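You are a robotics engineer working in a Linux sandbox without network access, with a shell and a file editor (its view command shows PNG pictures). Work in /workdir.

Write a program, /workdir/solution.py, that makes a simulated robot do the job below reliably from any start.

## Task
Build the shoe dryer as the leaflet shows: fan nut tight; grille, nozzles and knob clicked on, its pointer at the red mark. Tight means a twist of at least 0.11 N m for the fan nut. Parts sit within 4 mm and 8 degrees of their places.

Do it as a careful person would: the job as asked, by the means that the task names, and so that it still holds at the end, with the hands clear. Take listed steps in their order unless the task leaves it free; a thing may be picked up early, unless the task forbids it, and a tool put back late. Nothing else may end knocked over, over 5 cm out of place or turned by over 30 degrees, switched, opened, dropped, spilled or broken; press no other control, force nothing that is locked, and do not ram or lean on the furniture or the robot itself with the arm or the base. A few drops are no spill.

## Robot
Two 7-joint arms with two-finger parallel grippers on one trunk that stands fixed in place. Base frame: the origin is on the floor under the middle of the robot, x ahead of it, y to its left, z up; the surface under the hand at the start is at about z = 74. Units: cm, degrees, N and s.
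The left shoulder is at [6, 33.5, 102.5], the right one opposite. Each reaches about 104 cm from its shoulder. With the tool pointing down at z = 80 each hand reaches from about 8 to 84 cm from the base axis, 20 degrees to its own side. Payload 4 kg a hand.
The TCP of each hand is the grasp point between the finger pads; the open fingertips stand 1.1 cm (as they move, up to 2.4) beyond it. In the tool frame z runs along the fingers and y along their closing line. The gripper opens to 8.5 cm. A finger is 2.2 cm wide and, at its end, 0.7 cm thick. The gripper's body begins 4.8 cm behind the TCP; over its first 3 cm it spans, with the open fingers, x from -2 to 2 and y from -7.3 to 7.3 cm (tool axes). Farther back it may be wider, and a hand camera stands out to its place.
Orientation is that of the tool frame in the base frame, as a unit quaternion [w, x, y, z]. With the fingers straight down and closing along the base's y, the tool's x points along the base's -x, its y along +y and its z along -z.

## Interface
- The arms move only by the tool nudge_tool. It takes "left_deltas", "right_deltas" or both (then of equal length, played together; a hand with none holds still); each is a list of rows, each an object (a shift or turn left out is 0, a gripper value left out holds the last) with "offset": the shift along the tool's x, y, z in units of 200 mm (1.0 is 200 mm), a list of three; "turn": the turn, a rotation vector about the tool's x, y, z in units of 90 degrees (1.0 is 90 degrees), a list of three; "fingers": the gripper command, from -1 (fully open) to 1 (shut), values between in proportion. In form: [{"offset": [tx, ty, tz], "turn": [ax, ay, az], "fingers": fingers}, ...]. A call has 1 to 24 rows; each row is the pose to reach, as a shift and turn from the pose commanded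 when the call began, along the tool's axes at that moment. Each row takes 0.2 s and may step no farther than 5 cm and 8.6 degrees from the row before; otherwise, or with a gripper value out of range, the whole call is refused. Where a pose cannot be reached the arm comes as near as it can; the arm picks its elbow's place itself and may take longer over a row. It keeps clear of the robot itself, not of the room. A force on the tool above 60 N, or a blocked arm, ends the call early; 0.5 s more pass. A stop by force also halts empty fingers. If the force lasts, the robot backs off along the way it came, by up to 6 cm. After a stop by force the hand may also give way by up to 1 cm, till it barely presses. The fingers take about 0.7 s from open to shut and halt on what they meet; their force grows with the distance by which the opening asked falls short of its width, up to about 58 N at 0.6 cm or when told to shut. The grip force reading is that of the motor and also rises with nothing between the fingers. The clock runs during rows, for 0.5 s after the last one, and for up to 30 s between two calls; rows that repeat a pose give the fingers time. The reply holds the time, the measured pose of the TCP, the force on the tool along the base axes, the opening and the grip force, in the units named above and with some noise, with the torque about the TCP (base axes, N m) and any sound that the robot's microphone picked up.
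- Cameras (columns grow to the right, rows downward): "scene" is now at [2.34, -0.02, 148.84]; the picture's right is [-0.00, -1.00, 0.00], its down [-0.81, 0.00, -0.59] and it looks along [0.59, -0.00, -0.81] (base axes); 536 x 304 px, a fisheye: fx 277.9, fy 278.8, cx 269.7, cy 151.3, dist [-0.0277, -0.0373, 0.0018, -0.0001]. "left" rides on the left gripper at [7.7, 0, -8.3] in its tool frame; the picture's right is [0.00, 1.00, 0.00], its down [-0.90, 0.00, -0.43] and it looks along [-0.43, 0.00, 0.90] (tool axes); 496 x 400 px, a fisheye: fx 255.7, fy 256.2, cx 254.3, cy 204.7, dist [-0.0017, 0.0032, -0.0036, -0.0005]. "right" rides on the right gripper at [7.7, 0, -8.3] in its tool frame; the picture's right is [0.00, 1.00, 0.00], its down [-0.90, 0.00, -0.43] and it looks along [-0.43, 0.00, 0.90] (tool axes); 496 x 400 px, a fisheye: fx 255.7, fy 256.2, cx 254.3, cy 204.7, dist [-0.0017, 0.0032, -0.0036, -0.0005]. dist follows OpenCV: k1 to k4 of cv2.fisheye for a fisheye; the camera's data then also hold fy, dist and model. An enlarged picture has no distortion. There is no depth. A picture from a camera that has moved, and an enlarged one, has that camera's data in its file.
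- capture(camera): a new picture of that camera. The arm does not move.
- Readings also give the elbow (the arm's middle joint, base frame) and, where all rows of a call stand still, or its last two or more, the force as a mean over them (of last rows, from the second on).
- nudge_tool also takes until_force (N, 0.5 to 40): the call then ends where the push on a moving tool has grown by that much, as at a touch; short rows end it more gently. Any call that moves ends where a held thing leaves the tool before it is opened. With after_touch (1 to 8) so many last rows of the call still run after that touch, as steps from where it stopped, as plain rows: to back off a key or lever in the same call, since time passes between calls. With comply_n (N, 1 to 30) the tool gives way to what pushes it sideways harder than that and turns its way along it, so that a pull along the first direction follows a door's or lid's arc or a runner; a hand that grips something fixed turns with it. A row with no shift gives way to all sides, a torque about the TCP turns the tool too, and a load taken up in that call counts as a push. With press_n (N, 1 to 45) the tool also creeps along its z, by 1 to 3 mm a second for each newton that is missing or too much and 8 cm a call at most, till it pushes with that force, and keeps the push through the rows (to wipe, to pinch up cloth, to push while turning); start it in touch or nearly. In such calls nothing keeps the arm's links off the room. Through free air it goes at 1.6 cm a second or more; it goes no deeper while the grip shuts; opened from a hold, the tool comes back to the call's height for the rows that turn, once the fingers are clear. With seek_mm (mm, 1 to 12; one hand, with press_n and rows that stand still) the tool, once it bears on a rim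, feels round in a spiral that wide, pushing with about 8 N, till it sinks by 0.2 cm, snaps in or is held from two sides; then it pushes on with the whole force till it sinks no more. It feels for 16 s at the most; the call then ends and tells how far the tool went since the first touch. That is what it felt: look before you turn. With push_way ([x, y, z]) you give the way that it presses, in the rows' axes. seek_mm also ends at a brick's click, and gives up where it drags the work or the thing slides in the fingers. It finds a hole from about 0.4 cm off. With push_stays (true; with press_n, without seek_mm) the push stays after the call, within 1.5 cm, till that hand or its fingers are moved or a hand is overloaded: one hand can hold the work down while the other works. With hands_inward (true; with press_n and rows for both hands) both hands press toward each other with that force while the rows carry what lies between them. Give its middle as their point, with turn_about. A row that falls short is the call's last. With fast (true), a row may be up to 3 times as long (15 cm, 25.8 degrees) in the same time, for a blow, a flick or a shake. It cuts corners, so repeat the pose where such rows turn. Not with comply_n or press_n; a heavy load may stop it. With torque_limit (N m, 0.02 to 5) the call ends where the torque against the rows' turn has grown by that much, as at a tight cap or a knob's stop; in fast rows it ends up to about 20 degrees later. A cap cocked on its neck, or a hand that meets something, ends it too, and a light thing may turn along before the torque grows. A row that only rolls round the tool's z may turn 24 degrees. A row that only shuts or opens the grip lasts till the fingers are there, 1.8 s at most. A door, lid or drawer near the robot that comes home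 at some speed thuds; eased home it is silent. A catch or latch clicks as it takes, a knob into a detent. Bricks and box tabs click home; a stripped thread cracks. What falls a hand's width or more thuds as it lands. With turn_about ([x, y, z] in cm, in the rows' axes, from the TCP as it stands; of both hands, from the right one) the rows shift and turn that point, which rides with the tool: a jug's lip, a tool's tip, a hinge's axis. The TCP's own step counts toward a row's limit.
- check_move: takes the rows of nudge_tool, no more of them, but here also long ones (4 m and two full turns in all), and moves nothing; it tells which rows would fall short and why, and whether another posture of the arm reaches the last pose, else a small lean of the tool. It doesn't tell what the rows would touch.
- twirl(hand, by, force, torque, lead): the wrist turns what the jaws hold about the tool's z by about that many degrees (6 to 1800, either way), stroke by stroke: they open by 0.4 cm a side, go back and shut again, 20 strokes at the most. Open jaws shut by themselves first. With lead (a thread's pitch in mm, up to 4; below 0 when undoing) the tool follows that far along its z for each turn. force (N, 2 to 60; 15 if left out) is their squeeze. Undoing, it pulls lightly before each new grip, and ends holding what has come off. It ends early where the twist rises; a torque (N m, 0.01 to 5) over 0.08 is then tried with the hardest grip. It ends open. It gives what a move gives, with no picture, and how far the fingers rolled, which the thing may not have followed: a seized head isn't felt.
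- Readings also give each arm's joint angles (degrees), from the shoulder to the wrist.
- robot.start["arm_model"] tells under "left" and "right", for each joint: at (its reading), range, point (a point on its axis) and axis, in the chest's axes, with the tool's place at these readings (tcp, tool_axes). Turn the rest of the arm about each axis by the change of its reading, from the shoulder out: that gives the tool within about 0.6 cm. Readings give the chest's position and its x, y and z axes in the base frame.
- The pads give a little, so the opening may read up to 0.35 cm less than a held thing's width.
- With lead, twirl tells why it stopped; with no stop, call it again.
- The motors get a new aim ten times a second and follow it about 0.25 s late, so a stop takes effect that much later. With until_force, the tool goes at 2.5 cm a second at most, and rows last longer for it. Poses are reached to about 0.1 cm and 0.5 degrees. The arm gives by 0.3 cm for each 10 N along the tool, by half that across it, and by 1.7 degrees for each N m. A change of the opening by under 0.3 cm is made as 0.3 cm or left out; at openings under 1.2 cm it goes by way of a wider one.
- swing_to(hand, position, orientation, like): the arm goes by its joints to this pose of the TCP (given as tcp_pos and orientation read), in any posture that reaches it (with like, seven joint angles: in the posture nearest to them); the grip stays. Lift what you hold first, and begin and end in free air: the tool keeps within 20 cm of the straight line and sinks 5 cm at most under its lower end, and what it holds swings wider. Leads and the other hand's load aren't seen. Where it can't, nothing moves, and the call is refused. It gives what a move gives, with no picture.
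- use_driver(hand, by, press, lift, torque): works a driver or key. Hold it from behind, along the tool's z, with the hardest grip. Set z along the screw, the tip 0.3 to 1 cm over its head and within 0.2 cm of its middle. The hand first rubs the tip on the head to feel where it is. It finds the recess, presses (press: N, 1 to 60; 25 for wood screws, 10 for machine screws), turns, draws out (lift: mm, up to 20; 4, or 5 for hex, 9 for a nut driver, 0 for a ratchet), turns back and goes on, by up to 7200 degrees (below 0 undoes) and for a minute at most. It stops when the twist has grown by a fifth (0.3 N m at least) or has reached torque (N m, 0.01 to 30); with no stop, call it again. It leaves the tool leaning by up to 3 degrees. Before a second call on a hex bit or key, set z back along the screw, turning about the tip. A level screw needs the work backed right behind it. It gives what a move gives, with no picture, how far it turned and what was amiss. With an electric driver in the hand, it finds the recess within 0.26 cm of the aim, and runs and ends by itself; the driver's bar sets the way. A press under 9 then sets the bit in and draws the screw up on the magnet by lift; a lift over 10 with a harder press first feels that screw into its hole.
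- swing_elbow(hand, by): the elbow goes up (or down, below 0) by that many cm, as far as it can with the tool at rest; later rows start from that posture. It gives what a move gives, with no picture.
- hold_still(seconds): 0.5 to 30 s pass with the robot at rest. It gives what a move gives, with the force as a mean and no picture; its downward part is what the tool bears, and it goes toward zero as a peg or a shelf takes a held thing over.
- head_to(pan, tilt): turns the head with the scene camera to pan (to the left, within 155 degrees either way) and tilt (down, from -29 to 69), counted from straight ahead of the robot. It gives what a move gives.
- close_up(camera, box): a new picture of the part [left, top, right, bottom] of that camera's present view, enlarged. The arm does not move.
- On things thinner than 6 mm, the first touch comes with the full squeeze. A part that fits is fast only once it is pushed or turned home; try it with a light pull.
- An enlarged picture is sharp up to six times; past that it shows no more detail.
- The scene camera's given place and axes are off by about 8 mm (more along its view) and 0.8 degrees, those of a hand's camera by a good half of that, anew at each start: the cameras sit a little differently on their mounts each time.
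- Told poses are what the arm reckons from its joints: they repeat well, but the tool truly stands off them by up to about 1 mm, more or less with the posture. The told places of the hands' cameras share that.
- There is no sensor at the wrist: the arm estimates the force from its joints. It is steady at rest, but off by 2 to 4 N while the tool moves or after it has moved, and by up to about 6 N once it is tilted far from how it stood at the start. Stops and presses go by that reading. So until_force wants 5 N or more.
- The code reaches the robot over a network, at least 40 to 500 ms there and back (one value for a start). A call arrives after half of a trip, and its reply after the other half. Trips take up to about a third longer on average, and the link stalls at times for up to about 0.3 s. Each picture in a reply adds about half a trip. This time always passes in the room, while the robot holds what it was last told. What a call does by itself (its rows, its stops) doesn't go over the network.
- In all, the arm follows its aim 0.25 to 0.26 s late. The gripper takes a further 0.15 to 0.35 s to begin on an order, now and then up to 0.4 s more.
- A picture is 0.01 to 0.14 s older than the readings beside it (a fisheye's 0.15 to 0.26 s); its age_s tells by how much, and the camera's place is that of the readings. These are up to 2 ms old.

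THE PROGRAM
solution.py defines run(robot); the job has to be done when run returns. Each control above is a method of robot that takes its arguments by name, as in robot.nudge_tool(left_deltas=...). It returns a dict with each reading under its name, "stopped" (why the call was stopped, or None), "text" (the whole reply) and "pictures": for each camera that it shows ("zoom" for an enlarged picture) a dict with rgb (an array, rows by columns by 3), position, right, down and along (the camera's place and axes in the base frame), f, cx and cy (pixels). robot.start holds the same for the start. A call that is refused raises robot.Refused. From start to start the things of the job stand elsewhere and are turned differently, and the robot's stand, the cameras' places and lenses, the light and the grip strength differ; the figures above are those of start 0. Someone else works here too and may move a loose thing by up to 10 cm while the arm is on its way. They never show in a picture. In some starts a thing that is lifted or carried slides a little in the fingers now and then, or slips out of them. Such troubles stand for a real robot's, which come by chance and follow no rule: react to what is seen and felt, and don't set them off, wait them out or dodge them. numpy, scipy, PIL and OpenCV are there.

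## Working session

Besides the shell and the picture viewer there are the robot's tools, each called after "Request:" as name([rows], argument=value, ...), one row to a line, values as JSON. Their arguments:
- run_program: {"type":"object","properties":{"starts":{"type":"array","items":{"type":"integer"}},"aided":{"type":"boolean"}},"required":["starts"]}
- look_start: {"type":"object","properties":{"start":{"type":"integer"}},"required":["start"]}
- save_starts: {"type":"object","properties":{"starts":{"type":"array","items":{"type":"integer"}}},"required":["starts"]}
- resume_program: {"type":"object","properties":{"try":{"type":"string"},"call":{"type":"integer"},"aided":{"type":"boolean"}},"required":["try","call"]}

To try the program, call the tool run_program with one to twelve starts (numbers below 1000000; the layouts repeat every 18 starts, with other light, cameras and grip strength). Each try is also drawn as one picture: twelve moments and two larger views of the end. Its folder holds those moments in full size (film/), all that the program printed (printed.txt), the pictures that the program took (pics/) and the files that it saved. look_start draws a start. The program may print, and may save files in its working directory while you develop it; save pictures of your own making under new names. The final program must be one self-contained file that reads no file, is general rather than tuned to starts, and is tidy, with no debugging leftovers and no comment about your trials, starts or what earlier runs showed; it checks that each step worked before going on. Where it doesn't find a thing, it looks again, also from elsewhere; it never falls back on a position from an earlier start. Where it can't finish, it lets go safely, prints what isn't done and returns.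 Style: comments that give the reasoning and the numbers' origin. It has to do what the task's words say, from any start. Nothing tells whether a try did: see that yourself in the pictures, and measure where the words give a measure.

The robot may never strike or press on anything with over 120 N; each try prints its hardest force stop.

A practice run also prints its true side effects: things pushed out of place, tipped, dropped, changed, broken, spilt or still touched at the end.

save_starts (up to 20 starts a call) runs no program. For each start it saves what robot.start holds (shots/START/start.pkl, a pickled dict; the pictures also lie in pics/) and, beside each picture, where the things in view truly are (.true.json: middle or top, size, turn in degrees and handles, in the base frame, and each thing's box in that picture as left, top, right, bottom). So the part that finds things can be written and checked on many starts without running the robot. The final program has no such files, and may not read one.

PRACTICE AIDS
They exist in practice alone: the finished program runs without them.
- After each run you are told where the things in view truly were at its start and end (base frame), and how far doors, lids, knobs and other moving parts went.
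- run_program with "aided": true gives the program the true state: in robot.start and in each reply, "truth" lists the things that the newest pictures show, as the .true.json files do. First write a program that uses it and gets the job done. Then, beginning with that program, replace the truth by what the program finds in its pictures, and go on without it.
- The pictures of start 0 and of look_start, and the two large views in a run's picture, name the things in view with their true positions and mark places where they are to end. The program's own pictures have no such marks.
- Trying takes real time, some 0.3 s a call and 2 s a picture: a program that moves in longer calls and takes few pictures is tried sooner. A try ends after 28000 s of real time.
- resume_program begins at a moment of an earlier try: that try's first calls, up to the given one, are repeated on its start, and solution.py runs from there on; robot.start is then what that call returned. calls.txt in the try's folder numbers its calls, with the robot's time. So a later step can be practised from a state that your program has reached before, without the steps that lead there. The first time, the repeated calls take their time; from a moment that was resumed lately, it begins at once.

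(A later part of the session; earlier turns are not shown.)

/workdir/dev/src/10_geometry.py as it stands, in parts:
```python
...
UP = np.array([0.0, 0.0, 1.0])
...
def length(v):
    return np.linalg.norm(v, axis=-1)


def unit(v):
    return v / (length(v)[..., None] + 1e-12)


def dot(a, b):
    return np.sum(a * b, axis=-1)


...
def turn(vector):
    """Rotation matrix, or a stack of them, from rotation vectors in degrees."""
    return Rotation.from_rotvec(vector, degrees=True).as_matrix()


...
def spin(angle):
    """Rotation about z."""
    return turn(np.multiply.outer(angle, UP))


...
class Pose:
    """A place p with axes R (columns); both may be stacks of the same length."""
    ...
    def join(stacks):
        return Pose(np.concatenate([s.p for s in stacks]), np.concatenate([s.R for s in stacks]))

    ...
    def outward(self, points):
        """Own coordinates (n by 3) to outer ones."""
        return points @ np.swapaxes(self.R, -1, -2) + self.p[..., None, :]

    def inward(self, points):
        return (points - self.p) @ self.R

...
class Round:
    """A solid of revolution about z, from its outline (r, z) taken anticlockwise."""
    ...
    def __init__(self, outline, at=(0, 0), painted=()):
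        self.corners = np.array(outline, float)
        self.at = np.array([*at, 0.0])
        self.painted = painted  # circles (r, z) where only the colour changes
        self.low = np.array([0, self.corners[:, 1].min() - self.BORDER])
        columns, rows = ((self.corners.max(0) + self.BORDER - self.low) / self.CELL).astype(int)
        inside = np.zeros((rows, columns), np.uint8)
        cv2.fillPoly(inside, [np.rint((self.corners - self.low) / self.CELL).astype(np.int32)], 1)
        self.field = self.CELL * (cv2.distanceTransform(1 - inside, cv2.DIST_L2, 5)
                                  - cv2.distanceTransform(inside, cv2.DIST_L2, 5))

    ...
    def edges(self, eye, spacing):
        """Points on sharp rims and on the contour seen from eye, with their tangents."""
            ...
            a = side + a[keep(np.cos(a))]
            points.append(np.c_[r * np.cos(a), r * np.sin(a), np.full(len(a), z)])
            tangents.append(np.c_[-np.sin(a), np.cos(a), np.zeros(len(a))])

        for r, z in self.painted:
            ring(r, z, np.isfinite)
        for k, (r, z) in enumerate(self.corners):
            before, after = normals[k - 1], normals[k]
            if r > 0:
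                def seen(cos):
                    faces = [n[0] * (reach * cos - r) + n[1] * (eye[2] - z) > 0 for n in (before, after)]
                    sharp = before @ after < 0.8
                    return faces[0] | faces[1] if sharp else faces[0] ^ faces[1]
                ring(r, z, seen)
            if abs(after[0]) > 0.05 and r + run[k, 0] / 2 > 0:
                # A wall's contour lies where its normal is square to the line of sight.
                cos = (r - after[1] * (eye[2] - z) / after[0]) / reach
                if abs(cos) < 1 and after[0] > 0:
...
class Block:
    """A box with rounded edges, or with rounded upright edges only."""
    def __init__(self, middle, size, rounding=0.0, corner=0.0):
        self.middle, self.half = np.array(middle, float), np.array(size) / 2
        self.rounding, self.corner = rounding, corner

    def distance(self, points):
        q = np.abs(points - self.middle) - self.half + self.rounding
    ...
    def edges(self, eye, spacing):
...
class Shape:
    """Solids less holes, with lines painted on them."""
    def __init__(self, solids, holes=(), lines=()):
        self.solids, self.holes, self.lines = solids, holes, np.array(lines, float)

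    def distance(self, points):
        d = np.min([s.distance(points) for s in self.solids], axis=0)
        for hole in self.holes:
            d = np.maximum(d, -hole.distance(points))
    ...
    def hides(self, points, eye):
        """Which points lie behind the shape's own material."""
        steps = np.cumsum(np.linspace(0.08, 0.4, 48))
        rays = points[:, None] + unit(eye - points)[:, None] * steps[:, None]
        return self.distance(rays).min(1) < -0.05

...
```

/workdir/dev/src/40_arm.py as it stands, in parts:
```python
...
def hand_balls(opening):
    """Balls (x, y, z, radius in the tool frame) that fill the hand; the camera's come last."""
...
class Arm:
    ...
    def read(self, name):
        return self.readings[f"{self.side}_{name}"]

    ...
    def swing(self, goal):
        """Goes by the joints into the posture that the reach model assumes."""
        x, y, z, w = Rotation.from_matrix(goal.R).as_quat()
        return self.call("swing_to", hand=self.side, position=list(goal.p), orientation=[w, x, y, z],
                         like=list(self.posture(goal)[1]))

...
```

View /tmp/m.png

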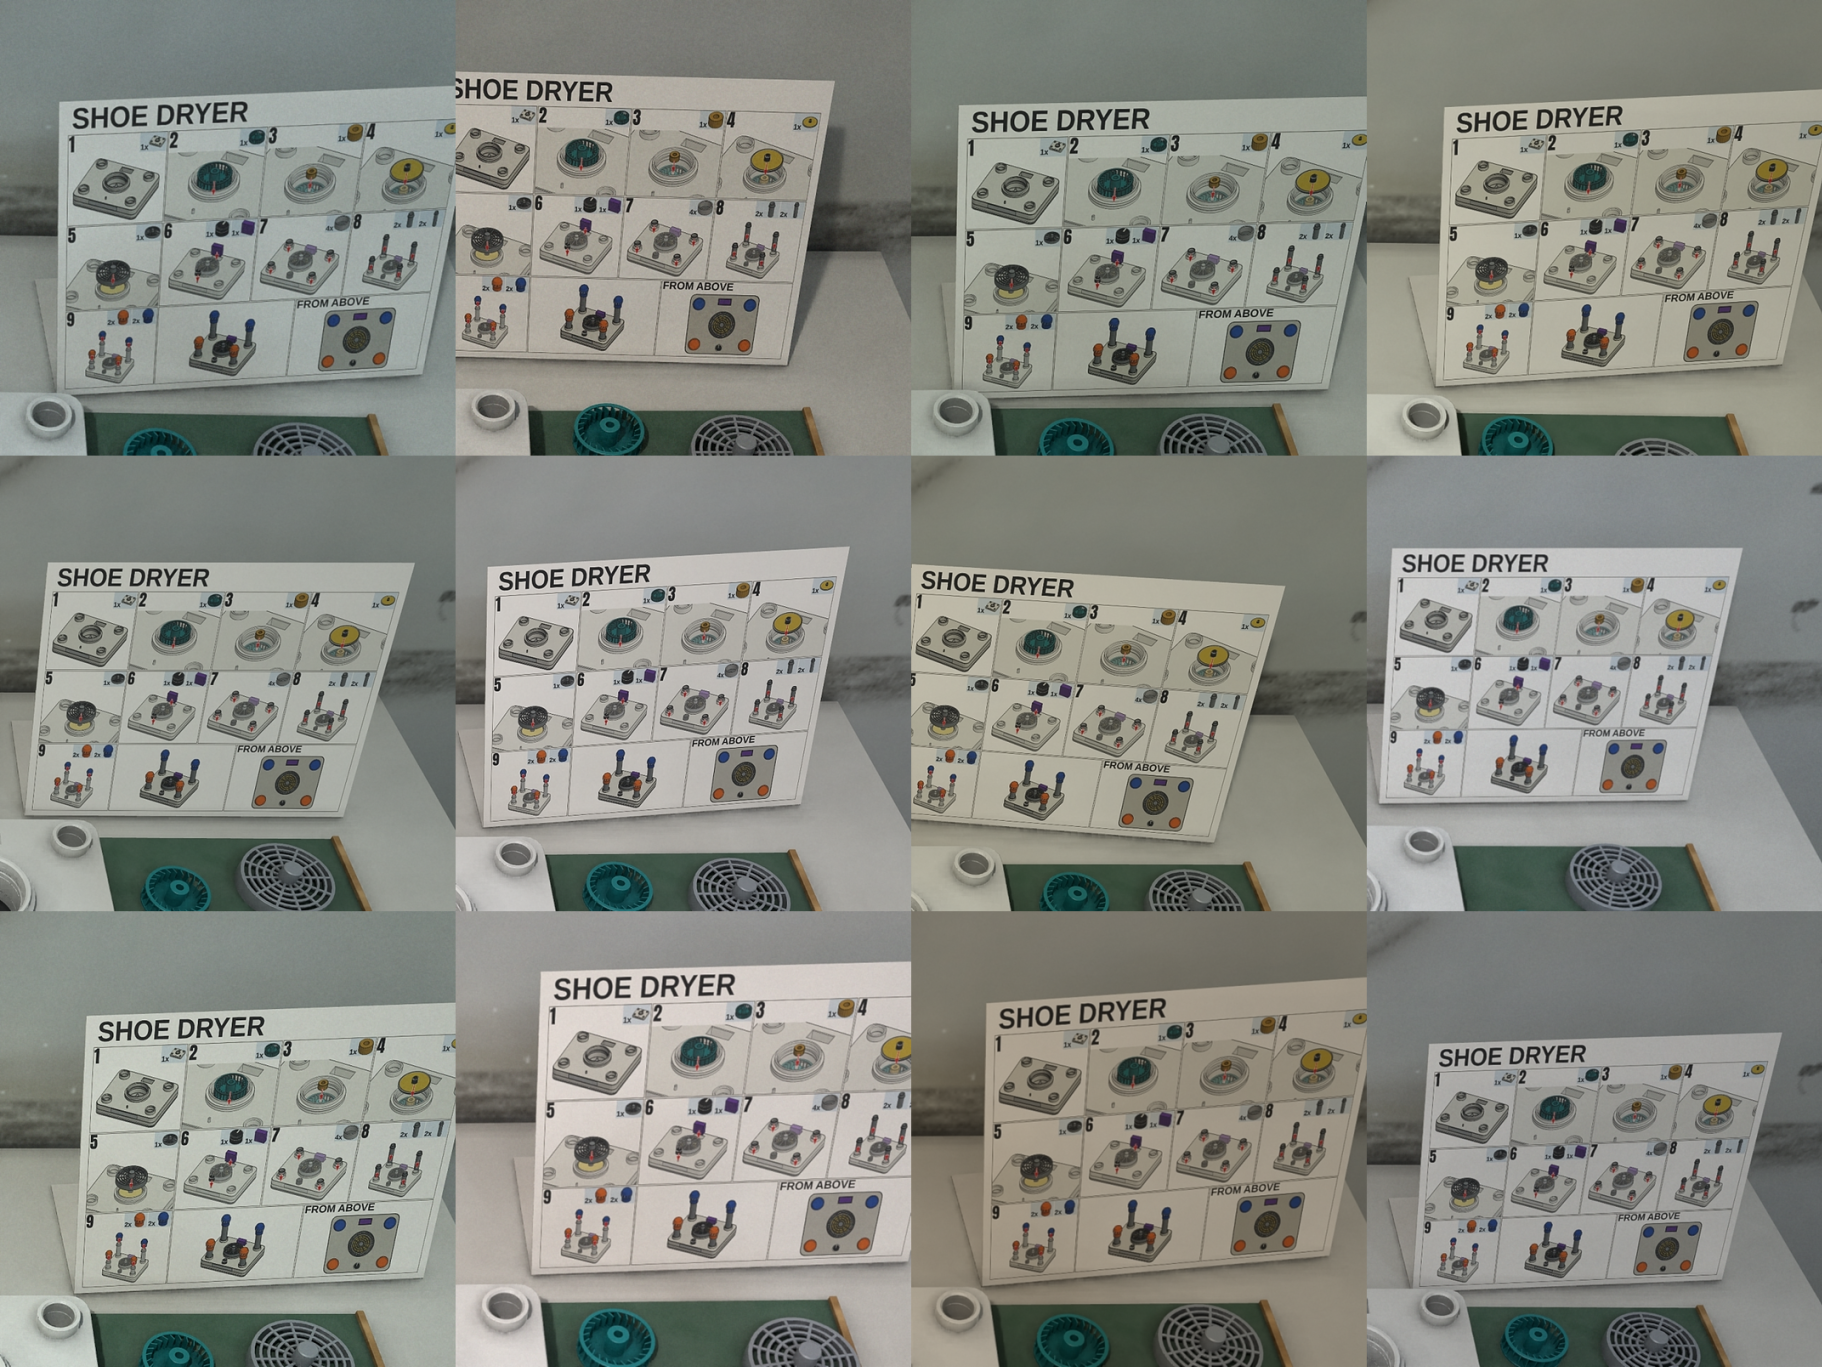

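View /tmp/m2.png

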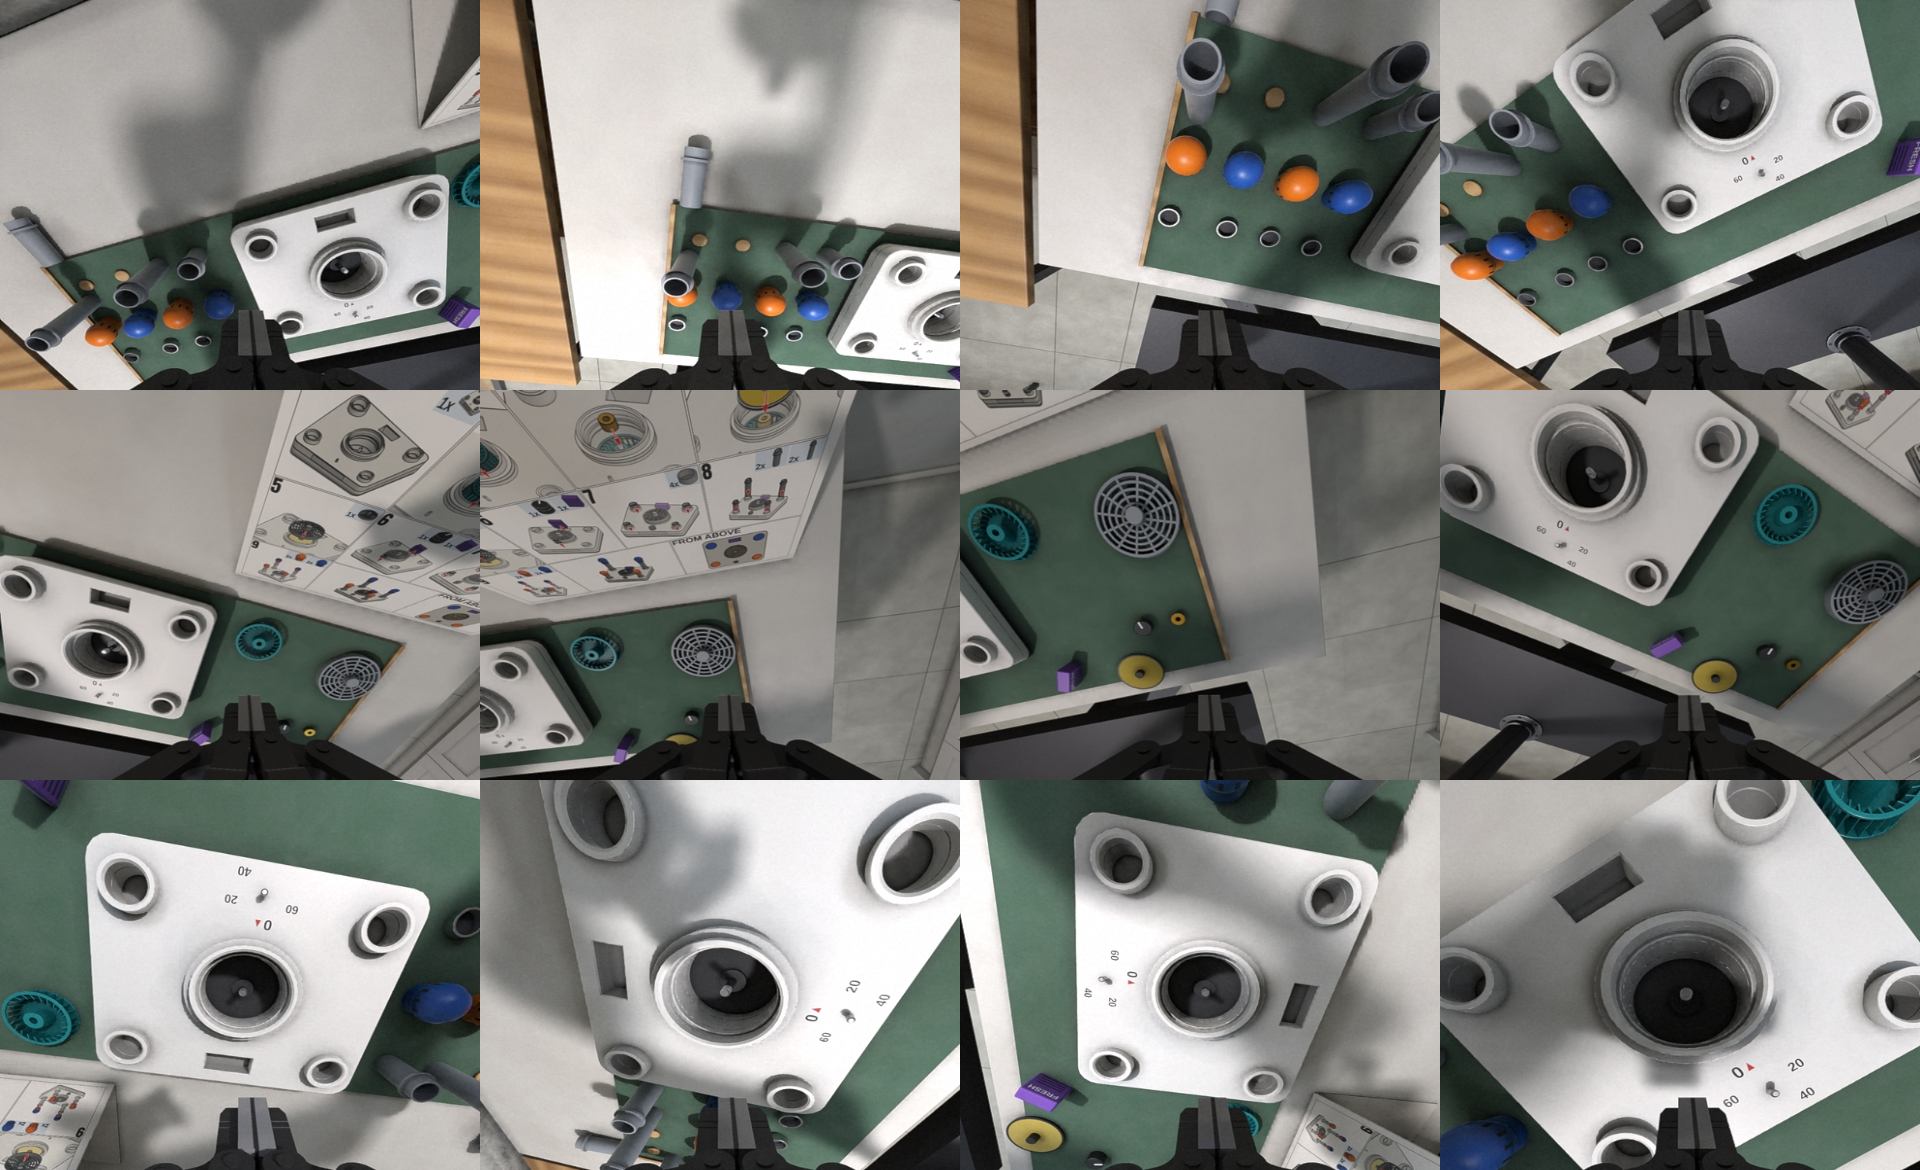

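```bash
cd /workdir/dev/src
cat > 20_things.py <<'E'


# ---------------------------------------------------------------------------- the kit
# All sizes were measured in calibrated close-ups.  A part's origin is the middle of its foot.

def oblong(x, y, z, half_x, half_y):
    corners = [(x + a * half_x, y + b * half_y, z) for a, b in ((1, 1), (-1, 1), (-1, -1), (1, -1))]
    return list(zip(corners, corners[1:] + corners[:1]))


def pipe_shape(h):
    return Shape([Round([(1.33, 0), (1.6, 0), (1.6, h - 1.9), (2, h - 1.9), (2, h - 1.5), (1.6, h - 1.5),
                         (1.6, h), (1.33, h)])])


SHAPES = dict(
    fan=Shape([Round([(0.46, 0), (3.8, 0), (3.8, 2.15), (3.4, 2.15), (3.4, 0.3), (1.1, 0.3), (1.1, 2.8), (0.46, 2.8)])]),
    nut=Shape([Round([(0.44, 0), (1.15, 0), (1.15, 1.3), (0.44, 1.3)])]),
    filter=Shape([Round([(0, 0), (4.3, 0), (4.3, 0.65), (0.8, 0.65), (0.8, 2.05), (0, 2.05)], painted=[(3.98, 0.65)])]),
    grille=Shape([Round([(5.02, 0), (5.45, 0), (5.45, 2), (1.1, 2), (1.1, 3.7), (0, 3.7), (0, 1.7), (5.02, 1.7)],
                        painted=[(r, 2) for r in (5.02, 4.54, 4.26, 3.7, 3.4, 2.82, 2.56)])]),
    knob=Shape([Round([(0, 0), (1.5, 0), (1.5, 2), (0, 2)])]),
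    cart=Shape([Block((0, 0, 2.5), (2.2, 5, 5), rounding=0.3)]),
    strainer=Shape([Round([(0, 0), (1.6, 0), (1.6, 1.5), (1.3, 1.5), (1.3, 0.15), (0, 0.15)])]),
    short=pipe_shape(9), long=pipe_shape(14),
    nozzle=Shape([Round([(1.65, 0), (2.05, 0), (2.05, 1.7), (2.4, 2.3), (2.55, 3), (2.55, 3.9), (2.3, 4.8), (1.7, 5.6),
                         (0.9, 6.05), (0, 6.2), (0, 3), (1.65, 3)])]))

# The dryer's origin is the middle of the fan well, level with the plate; x runs from dial to slot.
SOCKETS = [(8.4, -10.8), (8.4, 10.8), (-8.4, -10.8), (-8.4, 10.8)]
DRYER = Shape(
    [Block((0, 0, -2.8), (25, 28.9, 5.6), corner=3),
     Round([(4.05, -1), (5.4, -1), (5.4, 1), (4.92, 1), (4.92, 2.4), (4.6, 2.4), (4.38, 2.1), (4.38, 0.5), (4.05, 0.5)])]
    + [Round([(1.66, -1), (2.27, -1), (2.27, 1.5), (1.85, 1.5), (1.66, 1.3)], at=s) for s in SOCKETS],
    holes=[Round([(0, -3.9), (4.05, -3.9), (4.05, 1), (0, 1)])]
    + [Round([(0, -2.65), (1.66, -2.65), (1.66, 1), (0, 1)], at=s) for s in SOCKETS],
    lines=oblong(9.6, 0, 0, 1.3, 2.7))
E
cat > 30_vision.py <<'E'


# ---------------------------------------------------------------------------- vision

def camera_pose(picture):
    axes = np.c_[picture["right"], picture["down"], picture["along"]]
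    return Pose(picture["position"], Rotation.from_matrix(axes).as_matrix())


def sample(image, pixels):
    pixels = pixels.astype(np.float32)
    return cv2.remap(image, pixels[..., 0], pixels[..., 1], cv2.INTER_LINEAR)


class View:
    """An enlarged (undistorted) picture, the camera's place and the hand's balls in front of it."""

    def __init__(self, picture, mount, white, balls):
        self.told, self.balls = camera_pose(picture), balls
        self.pose = self.told @ mount
        self.f, self.centre = picture["f"], np.array([picture["cx"], picture["cy"]])
        self.size = np.array(picture["rgb"].shape[1::-1])
        # Logarithms make contrast independent of the light; the 14 keeps the grain of dark areas down.
        red, green, blue = np.log(picture["rgb"].astype(np.float32) + 14).transpose(2, 0, 1)
        self.tint = cv2.GaussianBlur(np.dstack([red - green, blue - green]), (0, 0), 1.2) - np.float32(white)
        self.light = cv2.GaussianBlur((red + green + blue) / 3, (0, 0), 0.8)
        planes = np.dstack([self.light, 1.2 * self.tint])
        self.slopes = [cv2.Sobel(planes, cv2.CV_32F, *d, scale=1 / 8) for d in ((1, 0), (0, 1))]
        self.maps = {}

    def project(self, points, pose=None):
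        q = (pose or self.pose).inward(points)
        return self.centre + self.f * q[..., :2] / np.maximum(q[..., 2:], 0.1)

    def normals(self, points, tangents):
        along = unit(self.project(points + 0.01 * tangents) - self.project(points))
        return along[..., ::-1] * [1, -1]

    def pixel_size(self, point):
        return max(self.pose.inward(point)[2], 1) / self.f

    def shows(self, points):
        pixels = self.project(points)
        inside = np.all((pixels > 2) & (pixels < self.size - 3), -1)
        rays, balls = points - self.pose.p, self.balls[:, :3] - self.pose.p
        along = np.clip(unit(rays) @ balls.T, 0, length(rays)[:, None])
        gaps = dot(balls, balls) - 2 * along * (unit(rays) @ balls.T) + along ** 2
        return inside & np.all(gaps > self.balls[:, 3] ** 2, -1)

    def edge_map(self, blur):
        """Thinned, then blurred edges as complex numbers of twice their direction, 1 on a clear edge."""
        blur = max(1.0, round(blur * 2) / 2)
        if blur not in self.maps:
            gx, gy = self.slopes
            doubled = (dot(gx, gx) - dot(gy, gy)) + 2j * dot(gx, gy)
            strength, angle = np.sqrt(np.abs(doubled)), np.angle(doubled) / 2
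            grid = np.dstack(np.meshgrid(*map(np.arange, self.size)))
            across = np.dstack([np.cos(angle), np.sin(angle)])
            crest = (strength > sample(strength, grid + across)) & (strength >= sample(strength, grid - across))
            thin = crest * clearness(strength) * np.exp(2j * angle)
            wide = cv2.GaussianBlur(np.dstack([thin.real, thin.imag]), (0, 0), blur) * blur * 2.5
            wide = (wide / np.maximum(length(wide), 1)[..., None]).astype(np.float32)
            self.maps[blur] = wide
        return self.maps[blur]

    def crests(self, pixels, normals, reach):
        """For each offset along each normal: where the nearest edge lies, and how clear it is."""
        offsets = np.arange(-reach, reach + 1)
        lines = pixels[:, None] + normals[:, None] * offsets[:, None]
        gx, gy = (sample(s, lines) for s in self.slopes)
        nx, ny = normals.T[..., None, None]
        across, along = length(gx * nx + gy * ny), length(gx * ny - gy * nx)
        before, after = np.roll(across, 1, 1), np.roll(across, -1, 1)
        clear = clearness(across - along) * (across > before) * (across >= after) * (np.abs(offsets) < reach)
        exact = offsets + 0.5 * (after - before) / np.maximum(2 * across - before - after, 1e-6) * (clear > 0)
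        index = np.arange(len(offsets))
        below = np.maximum.accumulate(np.where(clear > 0.2, index, -999), 1)
        above = np.minimum.accumulate(np.where(clear > 0.2, index, 999)[:, ::-1], 1)[:, ::-1]
        nearest = np.clip(np.where(index - below <= above - index, below, above), 0, 2 * reach)
        return np.take_along_axis(exact, nearest, 1), np.take_along_axis(clear, nearest, 1)


def clearness(slope):
    """0 for grain (under 1 % a pixel), toward 1 for an edge."""
    slope = np.maximum(slope, 0) ** 2
    return slope / (slope + 0.02 ** 2)


def visible_edges(shape, pose, view, others):
    spacing = max(4 * view.pixel_size(pose.p), shape.size / 60)
    points, tangents = shape.edges(pose.inward(view.pose.p), spacing)
    world = pose.outward(points)
    seen = view.shows(world)
    for other in others:
        if other.may_hide(world, view.pose.p):
            seen &= ~other.shape.hides(other.pose.inward(world), other.pose.inward(view.pose.p))
    return points[seen], view.normals(world[seen], tangents[seen] @ pose.R.T), len(points)


@dataclass
class Fit:
    pose: Pose
    score: float = 0.0  # the share of the visible edges that was found
    shown: float = 0.0  # the share of the edges that was in view
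    matches: tuple = ()  # for each view: model points, normals, where along those the edges lay


def shifts(x, y=None, z=0.0, tilt=0.0, yaw=0.0):
    """Ways in which a guessed pose may be off: rows of a shift and a turn."""
    sizes = np.array([x, x if y is None else y, z, tilt, tilt, yaw])
    return np.diag(sizes)[sizes > 0]


def fit(shape, pose, views, freedom, others=(), pivot=None):
    """Moves the shape, within its freedom, until its edges lie on those of the pictures."""
    pivot = shape.middle if pivot is None else pivot
    start, about = pose, pose.outward(pivot[None])[0]

    def moved(x):
        motion = x @ freedom
        R = turn(motion[3:])
        return Pose(about + motion[:3] + R @ (start.p - about), R @ start.R)

    x, random = np.zeros(len(freedom)), np.random.default_rng(0)
    for spread, tries in ((1.0, 600), (0.25, 60), (0.0, 1)):
        pose, seen, total = moved(x), [], 0
        for view in views:
            points, normals, count = visible_edges(shape, pose, view, others)
            total += count
            if len(points):
                pixels = view.project(pose.outward(points))
                slopes = np.array([dot(view.project(moved(x + step).outward(points)) - pixels, normals) / 0.02
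                                   for step in 0.02 * np.eye(len(x))]).T
                seen.append((view, points, normals, pixels, slopes))
        if sum(len(s[1]) for s in seen) < 12:
            return Fit(pose)
        slopes = np.concatenate([s[4] for s in seen])
        reach = int(np.clip(1.2 * spread * length(slopes).max(), 0, 60)) + 5
        places, clear = (np.concatenate(t) for t in zip(*(s[0].crests(s[3], s[2], reach) for s in seen)))
        # The models hold to about 0.3 mm, the edges to about a pixel.
        blur = np.concatenate([np.full(len(s[1]), np.hypot(0.9, 0.03 / s[0].pixel_size(about))) for s in seen])
        rows = np.arange(len(slopes))

        def compare(steps, width):
            offsets = steps @ slopes.T
            k = np.clip(np.rint(offsets) + reach, 0, 2 * reach).astype(int)
            misses = places[rows, k] - offsets
            return misses, clear[rows, k] * np.exp(-0.5 * (misses / (width * blur)) ** 2)

        def merit(steps, width):
            return compare(steps, width)[1].mean(1) - 0.01 * dot(x + steps, x + steps)

        steps = spread * random.uniform(-1, 1, (tries, len(x))) * np.linspace(0, 1, tries)[:, None] ** 0.5
        steps = steps[np.argsort(-merit(steps, 2))[:16]]
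        for width in (3, 2, 2, 1.5, 1, 1, 1)[0 if spread else 3:]:
            misses, weights = compare(steps, width)
            weighted = (weights / blur ** 2)[:, None] * slopes.T / 8  # neighbouring points err alike
            steps = steps + np.linalg.solve(weighted @ slopes + np.eye(len(x)),
                                            weighted @ misses[..., None] - (x + steps)[..., None])[..., 0]
        step = steps[np.argmax(merit(steps, 1))]
        x = x + step
    misses, weights = (a[0] for a in compare(step[None], 1))
    cuts = np.cumsum([len(s[1]) for s in seen])[:-1]
    matches = [(view, points[good], normals[good], (dot(pixels, normals) + offsets)[good])
               for (view, points, normals, pixels, _), offsets, good
               in zip(seen, np.split(slopes @ step + misses, cuts), np.split(weights > 0.2, cuts))]
    return Fit(moved(x), weights.mean(), len(slopes) / total, matches)
E
python3 - <<'E'
import re
p='10_geometry.py';s=open(p).read()
s=s.replace("""                    sharp = before @ after < 0.8
""","""                    sharp = before @ after < 0.8
""").replace("""            if r > 0:
                def seen""","""            if r > 0 and before[0] * after[1] > before[1] * after[0]:  # hollow corners hardly show
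                def seen""")
s=s.replace("""        self.solids, self.holes, self.lines = solids, holes, np.array(lines, float)
""","""        self.solids, self.holes, self.lines = solids, holes, np.array(lines, float)
        self.hull = np.concatenate([s.hull for s in solids])
        self.middle = (self.hull.min(0) + self.hull.max(0)) / 2
        self.size = 2 * length(self.hull - self.middle).max()
""")
s=s.replace("""        self.low = np.array([0, self""","""        rim = spin(np.arange(0, 360, 15))[:, 0]
        self.hull = self.at + np.concatenate([r * rim + z * UP for r, z in self.corners])
        self.low = np.array([0, self""")
s=s.replace("""        self.rounding, self.corner = rounding, corner
""","""        self.rounding, self.corner = rounding, corner
        self.hull = self.middle + self.half * (2 * np.array(list(np.ndindex(2, 2, 2))) - 1)
""")
open(p,'w').write(s)
E
cd /workdir; cat > dev/lib.py <<'E'
import glob,pickle,json,time,os
_src=''.join(open(f).read() for f in sorted(glob.glob('/workdir/dev/src/*.py')))
open('/tmp/all_src.py','w').write(_src)
import sys;sys.path.insert(0,'/tmp')
import importlib,all_src
globals().update({k:v for k,v in vars(all_src).items() if not k.startswith('__')})
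def load(f): return pickle.load(open(f,'rb'))
def mkview(pic,mount=Pose(),white=(0,0)):
    if 'tool' in pic: tool=Pose(*pic['tool']);w=pic['width']
    elif 'tcp' in pic: tool=Pose(pic['tcp'],pic['R']);w=8.5
    else: tool=None
    if tool is None: balls=np.zeros((0,4))
    else:
        b=hand_balls(w)[:-4];balls=np.c_[tool.outward(b[:,:3]),b[:,3]]
    v=View(pic,mount,white,balls);v.rgb=pic['rgb'];return v
def draw(view,items,scale=1,crop=None):
    im=cv2.resize(view.rgb,None,fx=scale,fy=scale,interpolation=cv2.INTER_CUBIC)
    for shape,pose,*col in items:
        pts,_,_=visible_edges(shape,pose,view,())
        for u in view.project(pose.outward(pts)):
            u=(u+0.5)*scale-0.5
            cv2.circle(im,(int(u[0]*16),int(u[1]*16)),12,col[0] if col else (255,0,0),-1,cv2.LINE_AA,4)
    return im
def sheet(ims,cols,out='/tmp/m.png',size=None):
    if size: ims=[cv2.resize(i,(size,size),interpolation=cv2.INTER_AREA) for i in ims]
    ims=list(ims)+[np.zeros_like(ims[0])]*(-len(ims)%cols)
    cv2.imwrite(out,np.vstack([np.hstack(ims[k:k+cols]) for k in range(0,len(ims),cols)])[...,::-1])
E
cat > /tmp/a.py <<'E'
import sys;sys.path.insert(0,'dev')
from lib import *
M={s:(lambda c:Pose(c[:3],turn(c[3:])))(np.load(f'dev/corr0_{s}.npy')) for s in('left','right')}
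T={'fan':(65.2,-33.7),'nut':(37.8,-40),'filter':(54.5,-31),'grille':(64.5,-46.7),'knob':(46.8,-44.6),'cart':(41.8,-28.1),'strainer':None,'pipe':None,'nozzle':None}
ims=[]
for n,xy in T.items():
    pics=[load(f'runs/007_start0/{n}_{k}.pkl') for k in range(3)];V=[mkview(p,M[p['side']]) for p in pics]
    if xy is None:
        d=V[0].pose.R@np.r_[(V[0].size/2-V[0].centre)/V[0].f,1];z={'strainer':76,'pipe':83,'nozzle':78}[n];q=V[0].pose.p+d*(z-V[0].pose.p[2])/d[2]
        xy=({'strainer':47.5,'pipe':67.5,'nozzle':57}[n],14)
    sh=SHAPES['short' if n=='pipe' else n];t=time.time()
    f=fit(sh,Pose([*xy,74.9],spin(73+90 if n=='cart' else 0)),V,shifts(.3,z=.3,yaw=5*(n=='cart')))
    print(n,xy,f.pose.p.round(2),round(f.score,2),round(f.shown,2),round(time.time()-t,2))
    ims+=[draw(V[k],[(sh,f.pose)]) for k in(0,1)]
sheet(ims,6,size=330)
E
python3 /tmp/a.py
```

```text
fan (65.2, -33.7) [ 65.17 -33.77  74.89] 0.8 1.0 0.07
nut (37.8, -40) [ 37.8  -40.02  74.99] 0.65 1.0 0.03
filter (54.5, -31) [ 54.51 -31.04  74.98] 0.83 1.0 0.05
grille (64.5, -46.7) [ 64.49 -46.75  74.92] 0.6 1.0 0.13
knob (46.8, -44.6) [ 46.82 -44.63  74.93] 0.64 1.0 0.03
cart (41.8, -28.1) [ 41.81 -28.14  75.  ] 0.91 1.0 0.03
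strainer (47.5, 14) [47.58 14.02 74.89] 0.54 1.0 0.03
pipe (67.5, 14) [67.52 14.   74.96] 0.57 0.99 0.03
nozzle (57, 14) [57.03 14.01 74.97] 0.5 1.0 0.03
```

View /tmp/m.png

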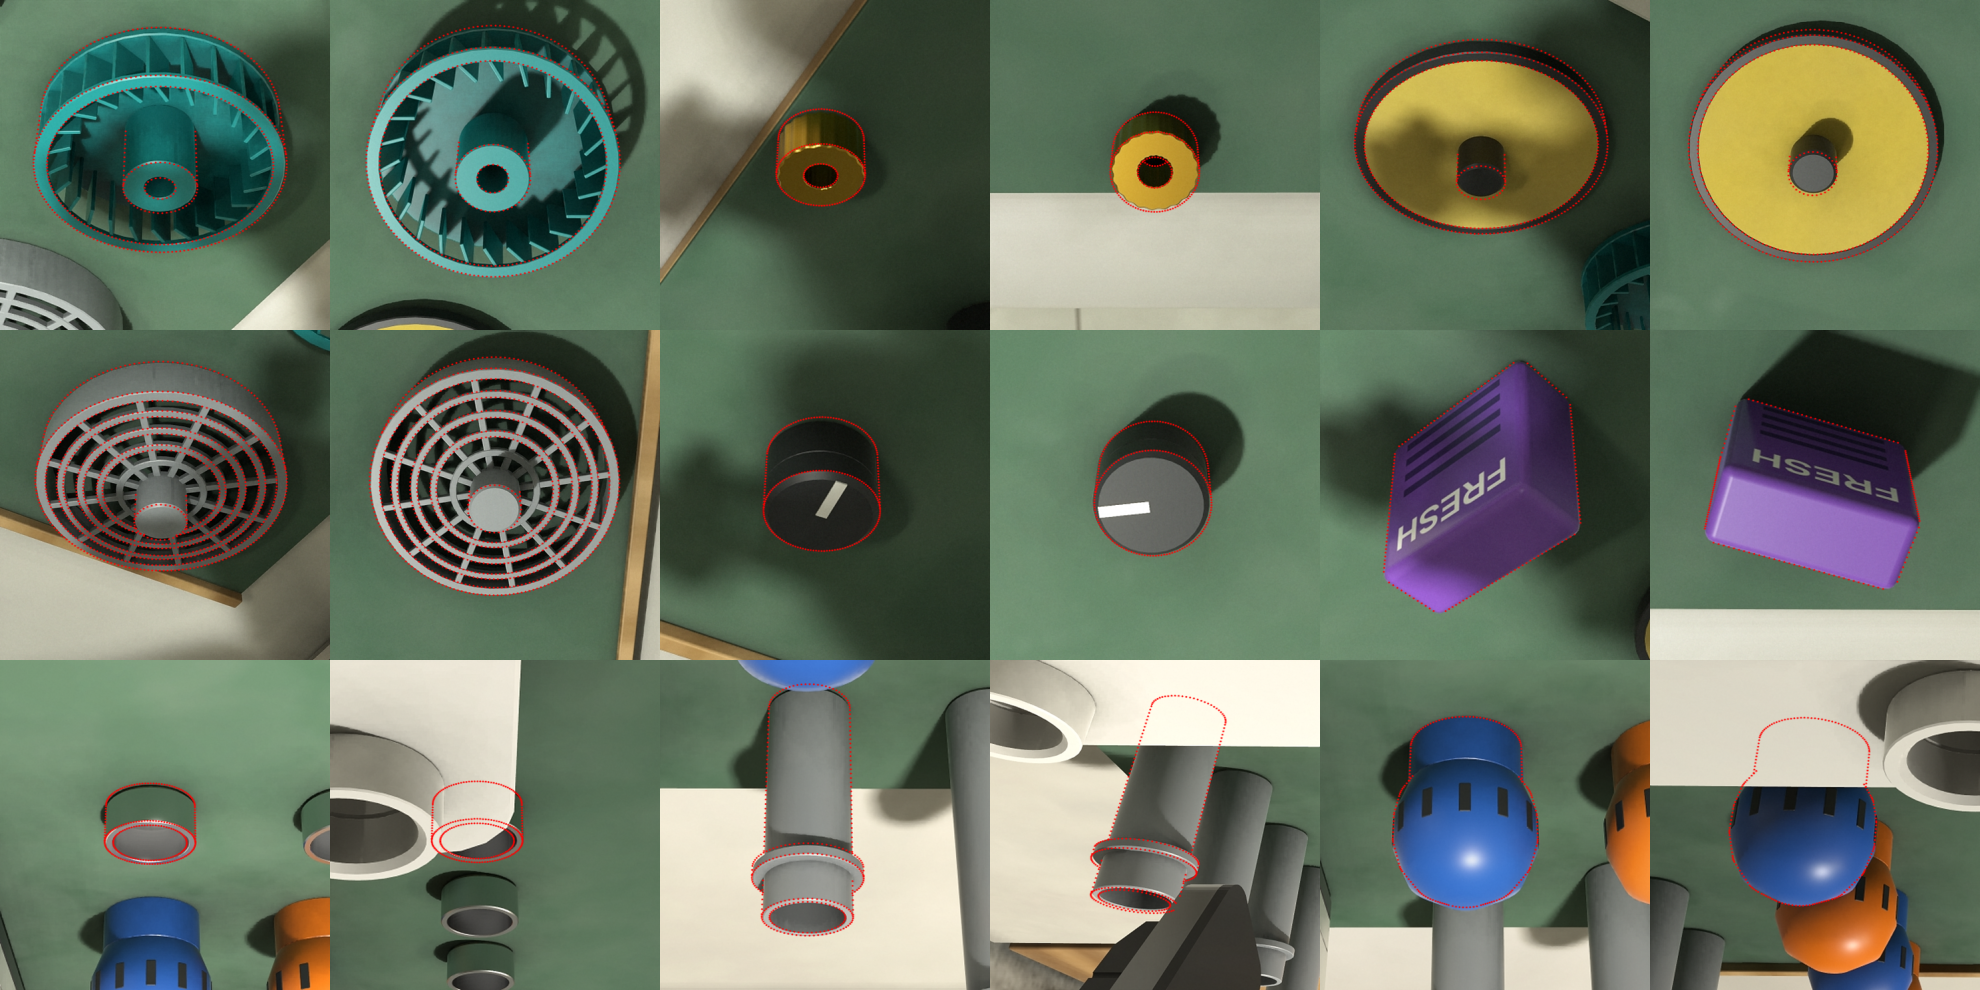

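```bash
cd /workdir; cat > dev/tune.py <<'E'
import sys;sys.path.insert(0,'/workdir/dev')
from lib import *
M={s:(lambda c:Pose(c[:3],turn(c[3:])))(np.load(f'/workdir/dev/corr0_{s}.npy')) for s in('left','right')}
class Th:
    def __init__(s,shape,pose): s.shape,s.pose=shape,pose
    def may_hide(s,*a): return True
base=Th(DRYER,Pose([59.0,-7.03,80.5]))
def views(n):
    fs=[f'/workdir/runs/007_start0/{n}_{k}.pkl' for k in range(3)]+[f'/workdir/runs/005_start0/{n}_{k}.pkl' for k in 'ab']
    return [mkview(p,M[p['side']]) for p in map(load,fs)]
def tune(n,xy,make,P,others=(base,),yaw=0):
    V=views(n);pose=Pose([*xy,74.92],spin(yaw))
    pose=fit(make(**P),pose,V,shifts(.2,z=.1,yaw=5*(yaw!=0)),others).pose
    def ev(P): return fit(make(**P),pose,V,shifts(.02,z=.005),others).score
    best=ev(P);print(n,'start',round(best,3),pose.p.round(2))
    for step in (.06,.03,.015):
        for k in P:
            for sg in(1,-1):
                while True:
                    Q=dict(P);Q[k]+=sg*step;e=ev(Q)
                    if e>best+1e-3: best,P=e,Q
                    else: break
    print('   ',round(best,3),{k:round(v,2) for k,v in P.items()},flush=True)
R=lambda o,**k:Shape([Round(o,**k)])
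if __name__=='__main__':
  tune('fan',(65.2,-33.75),lambda b,R0,R1,h,ri,rh,hh:R([(b,0),(R0,0),(R1,h),(ri,h),(ri,.3),(rh,.3),(rh,hh),(b,hh)]),dict(b=.46,R0=3.8,R1=3.8,h=2.15,ri=3.4,rh=1.1,hh=2.8))
  tune('nut',(37.8,-40),lambda b,r,h:R([(b,0),(r,0),(r,h),(b,h)]),dict(b=.44,r=1.15,h=1.3))
  tune('filter',(54.5,-31),lambda r,h,rp,hp,ry:R([(0,0),(r,0),(r,h),(rp,h),(rp,hp),(0,hp)],painted=[(ry,h)]),dict(r=4.3,h=.65,rp=.8,hp=2.05,ry=3.98))
  tune('knob',(46.8,-44.6),lambda r,h,c,rt:R([(0,0),(r,0),(r,c),(rt,h),(0,h)]),dict(r=1.5,h=2,c=1.85,rt=1.35))
  tune('strainer',(47.5,14),lambda r0,r,h,ri:R([(0,0),(r0,0),(r,h),(ri,h),(ri,.15),(0,.15)]),dict(r0=1.6,r=1.6,h=1.5,ri=1.3))
  tune('pipe',(67.5,14),lambda r,ri,rc,a,b,h:R([(ri,0),(r,0),(r,a),(rc,a),(rc,b),(r,b),(r,h),(ri,h)]),dict(r=1.6,ri=1.33,rc=2,a=7.1,b=7.5,h=9))
  tune('grille',(64.5,-46.75),lambda r,h,rp,hp,a,b,c,d,e,f,g:R([(5.02,0),(r,0),(r,h),(rp,h),(rp,hp),(0,hp),(0,1.7),(5.02,1.7)],painted=[(x,h) for x in(a,b,c,d,e,f,g)]),dict(r=5.45,h=2,rp=1.1,hp=3.7,a=5.02,b=4.54,c=4.26,d=3.7,e=3.4,f=2.82,g=2.56))
  tune('cart',(41.8,-28.1),lambda a,b,h,r:Shape([Block((0,0,h/2),(a,b,h),rounding=r)]),dict(a=2.2,b=5,h=5,r=.3),yaw=163)
E
timeout 550 python3 dev/tune.py > /tmp/tune.txt 2>&1 &
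cat > /tmp/a.py <<'E'
import sys;sys.path.insert(0,'dev')
from tune import *
V=views('nozzle');pose=Pose([57.02,14.01,74.92])
r,z=np.meshgrid(np.arange(0,3.2,.01),np.arange(-.3,6.8,.01));ims=[]
for v in V:
    m=(v.tint[...,1]>0.3).astype(np.float32)|0 if 0 else ((v.tint[...,1]>0.15)|(v.light>5.3)&0).astype(np.uint8)
    n,lab=cv2.connectedComponents(m);u=v.project(pose.p+[0,0,4.5]).astype(int);k=np.bincount(lab[u[1]-30:u[1]+30,u[0]-30:u[0]+30].ravel())[1:].argmax()+1
    m=(lab==k).astype(np.uint8);c,_=cv2.findContours(m,cv2.RETR_EXTERNAL,cv2.CHAIN_APPROX_NONE);m[:]=0;cv2.drawContours(m,c,-1,1,-1);m=m.astype(np.float32)
    acc=np.zeros_like(r)
    for a in np.arange(0,360,5):
        P=np.dstack([r*np.cos(np.radians(a)),r*np.sin(np.radians(a)),z])+pose.p;acc+=sample(m,v.project(P))
    acc/=72;im=cv2.applyColorMap((np.clip((acc-.7)/.3,0,1)*255).astype(np.uint8),cv2.COLORMAP_VIRIDIS)[::-1,:,::-1].copy()
    for zz in range(7): cv2.line(im,(0,679-zz*100),(320,679-zz*100),(255,0,0),1)
    for rr in range(4): cv2.line(im,(rr*100,0),(rr*100,710),(255,0,0),1)
    ims.append(im);print(np.degrees(np.arccos(unit(v.pose.p-pose.p)[2])).round())
    if len(ims) in(1,5): print([(round(zz,1),round(r[0][(acc[int((zz+.3)*100)]>.97).sum()-1],2)) for zz in np.arange(0,6.5,.3)])
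sheet(ims,5)
E
python3 /tmp/a.py; wait; cat /tmp/tune.txt
```

```text
56.0
[(np.float64(0.0), np.float64(1.94)), (np.float64(0.3), np.float64(1.93)), (np.float64(0.6), np.float64(1.88)), (np.float64(0.9), np.float64(1.86)), (np.float64(1.2), np.float64(1.73)), (np.float64(1.5), np.float64(1.73)), (np.float64(1.8), np.float64(1.87)), (np.float64(2.1), np.float64(2.02)), (np.float64(2.4), np.float64(2.17)), (np.float64(2.7), np.float64(2.2)), (np.float64(3.0), np.float64(2.21)), (np.float64(3.3), np.float64(2.21)), (np.float64(3.6), np.float64(2.25)), (np.float64(3.9), np.float64(2.38)), (np.float64(4.2), np.float64(2.46)), (np.float64(4.5), np.float64(2.37)), (np.float64(4.8), np.float64(2.27)), (np.float64(5.1), np.float64(2.16)), (np.float64(5.4), np.float64(2.04)), (np.float64(5.7), np.float64(1.73)), (np.float64(6.0), np.float64(1.26)), (np.float64(6.3), np.float64(0.72))]
59.0
14.0
1.0
27.0
[(np.float64(0.0), np.float64(1.94)), (np.float64(0.3), np.float64(1.96)), (np.float64(0.6), np.float64(2.01)), (np.float64(0.9), np.float64(2.03)), (np.float64(1.2), np.float64(2.08)), (np.float64(1.5), np.float64(2.12)), (np.float64(1.8), np.float64(2.17)), (np.float64(2.1), np.float64(2.24)), (np.float64(2.4), np.float64(2.29)), (np.float64(2.7), np.float64(2.34)), (np.float64(3.0), np.float64(2.35)), (np.float64(3.3), np.float64(2.4)), (np.float64(3.6), np.float64(2.43)), (np.float64(3.9), np.float64(2.48)), (np.float64(4.2), np.float64(2.48)), (np.float64(4.5), np.float64(2.4)), (np.float64(4.8), np.float64(2.31)), (np.float64(5.1), np.float64(2.2)), (np.float64(5.4), np.float64(2.07)), (np.float64(5.7), np.float64(1.86)), (np.float64(6.0), np.float64(1.66)), (np.float64(6.3), np.float64(1.44))]
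fan start 0.737 [ 65.2  -33.76  74.94]
    0.763 {'b': 0.46, 'R0': 3.77, 'R1': 3.8, 'h': 2.13, 'ri': 3.37, 'rh': 1.1, 'hh': 2.77}
nut start 0.656 [ 37.81 -40.03  74.97]
    0.769 {'b': 0.46, 'r': 1.12, 'h': 1.27}
filter start 0.798 [ 54.51 -31.05  74.96]
    0.809 {'r': 4.3, 'h': 0.65, 'rp': 0.69, 'hp': 2.05, 'ry': 3.98}
knob start 0.701 [ 46.8  -44.65  75.01]
    0.74 {'r': 1.5, 'h': 2.03, 'c': 1.79, 'rt': 1.35}
strainer start 0.599 [47.59 13.96 74.91]
    0.651 {'r0': 1.57, 'r': 1.57, 'h': 1.5, 'ri': 1.35}
pipe start 0.582 [67.57 13.95 74.98]
    0.597 {'r': 1.59, 'ri': 1.34, 'rc': 1.99, 'a': 7.1, 'b': 7.53, 'h': 9}
grille start 0.634 [ 64.51 -46.76  74.9 ]
    0.671 {'r': 5.42, 'h': 2, 'rp': 1.1, 'hp': 3.61, 'a': 5.03, 'b': 4.54, 'c': 4.23, 'd': 3.7, 'e': 3.4, 'f': 2.85, 'g': 2.53}
cart start 0.833 [ 41.82 -28.15  74.98]
    0.85 {'a': 2.19, 'b': 4.99, 'h': 5, 'r': 0.3}
```

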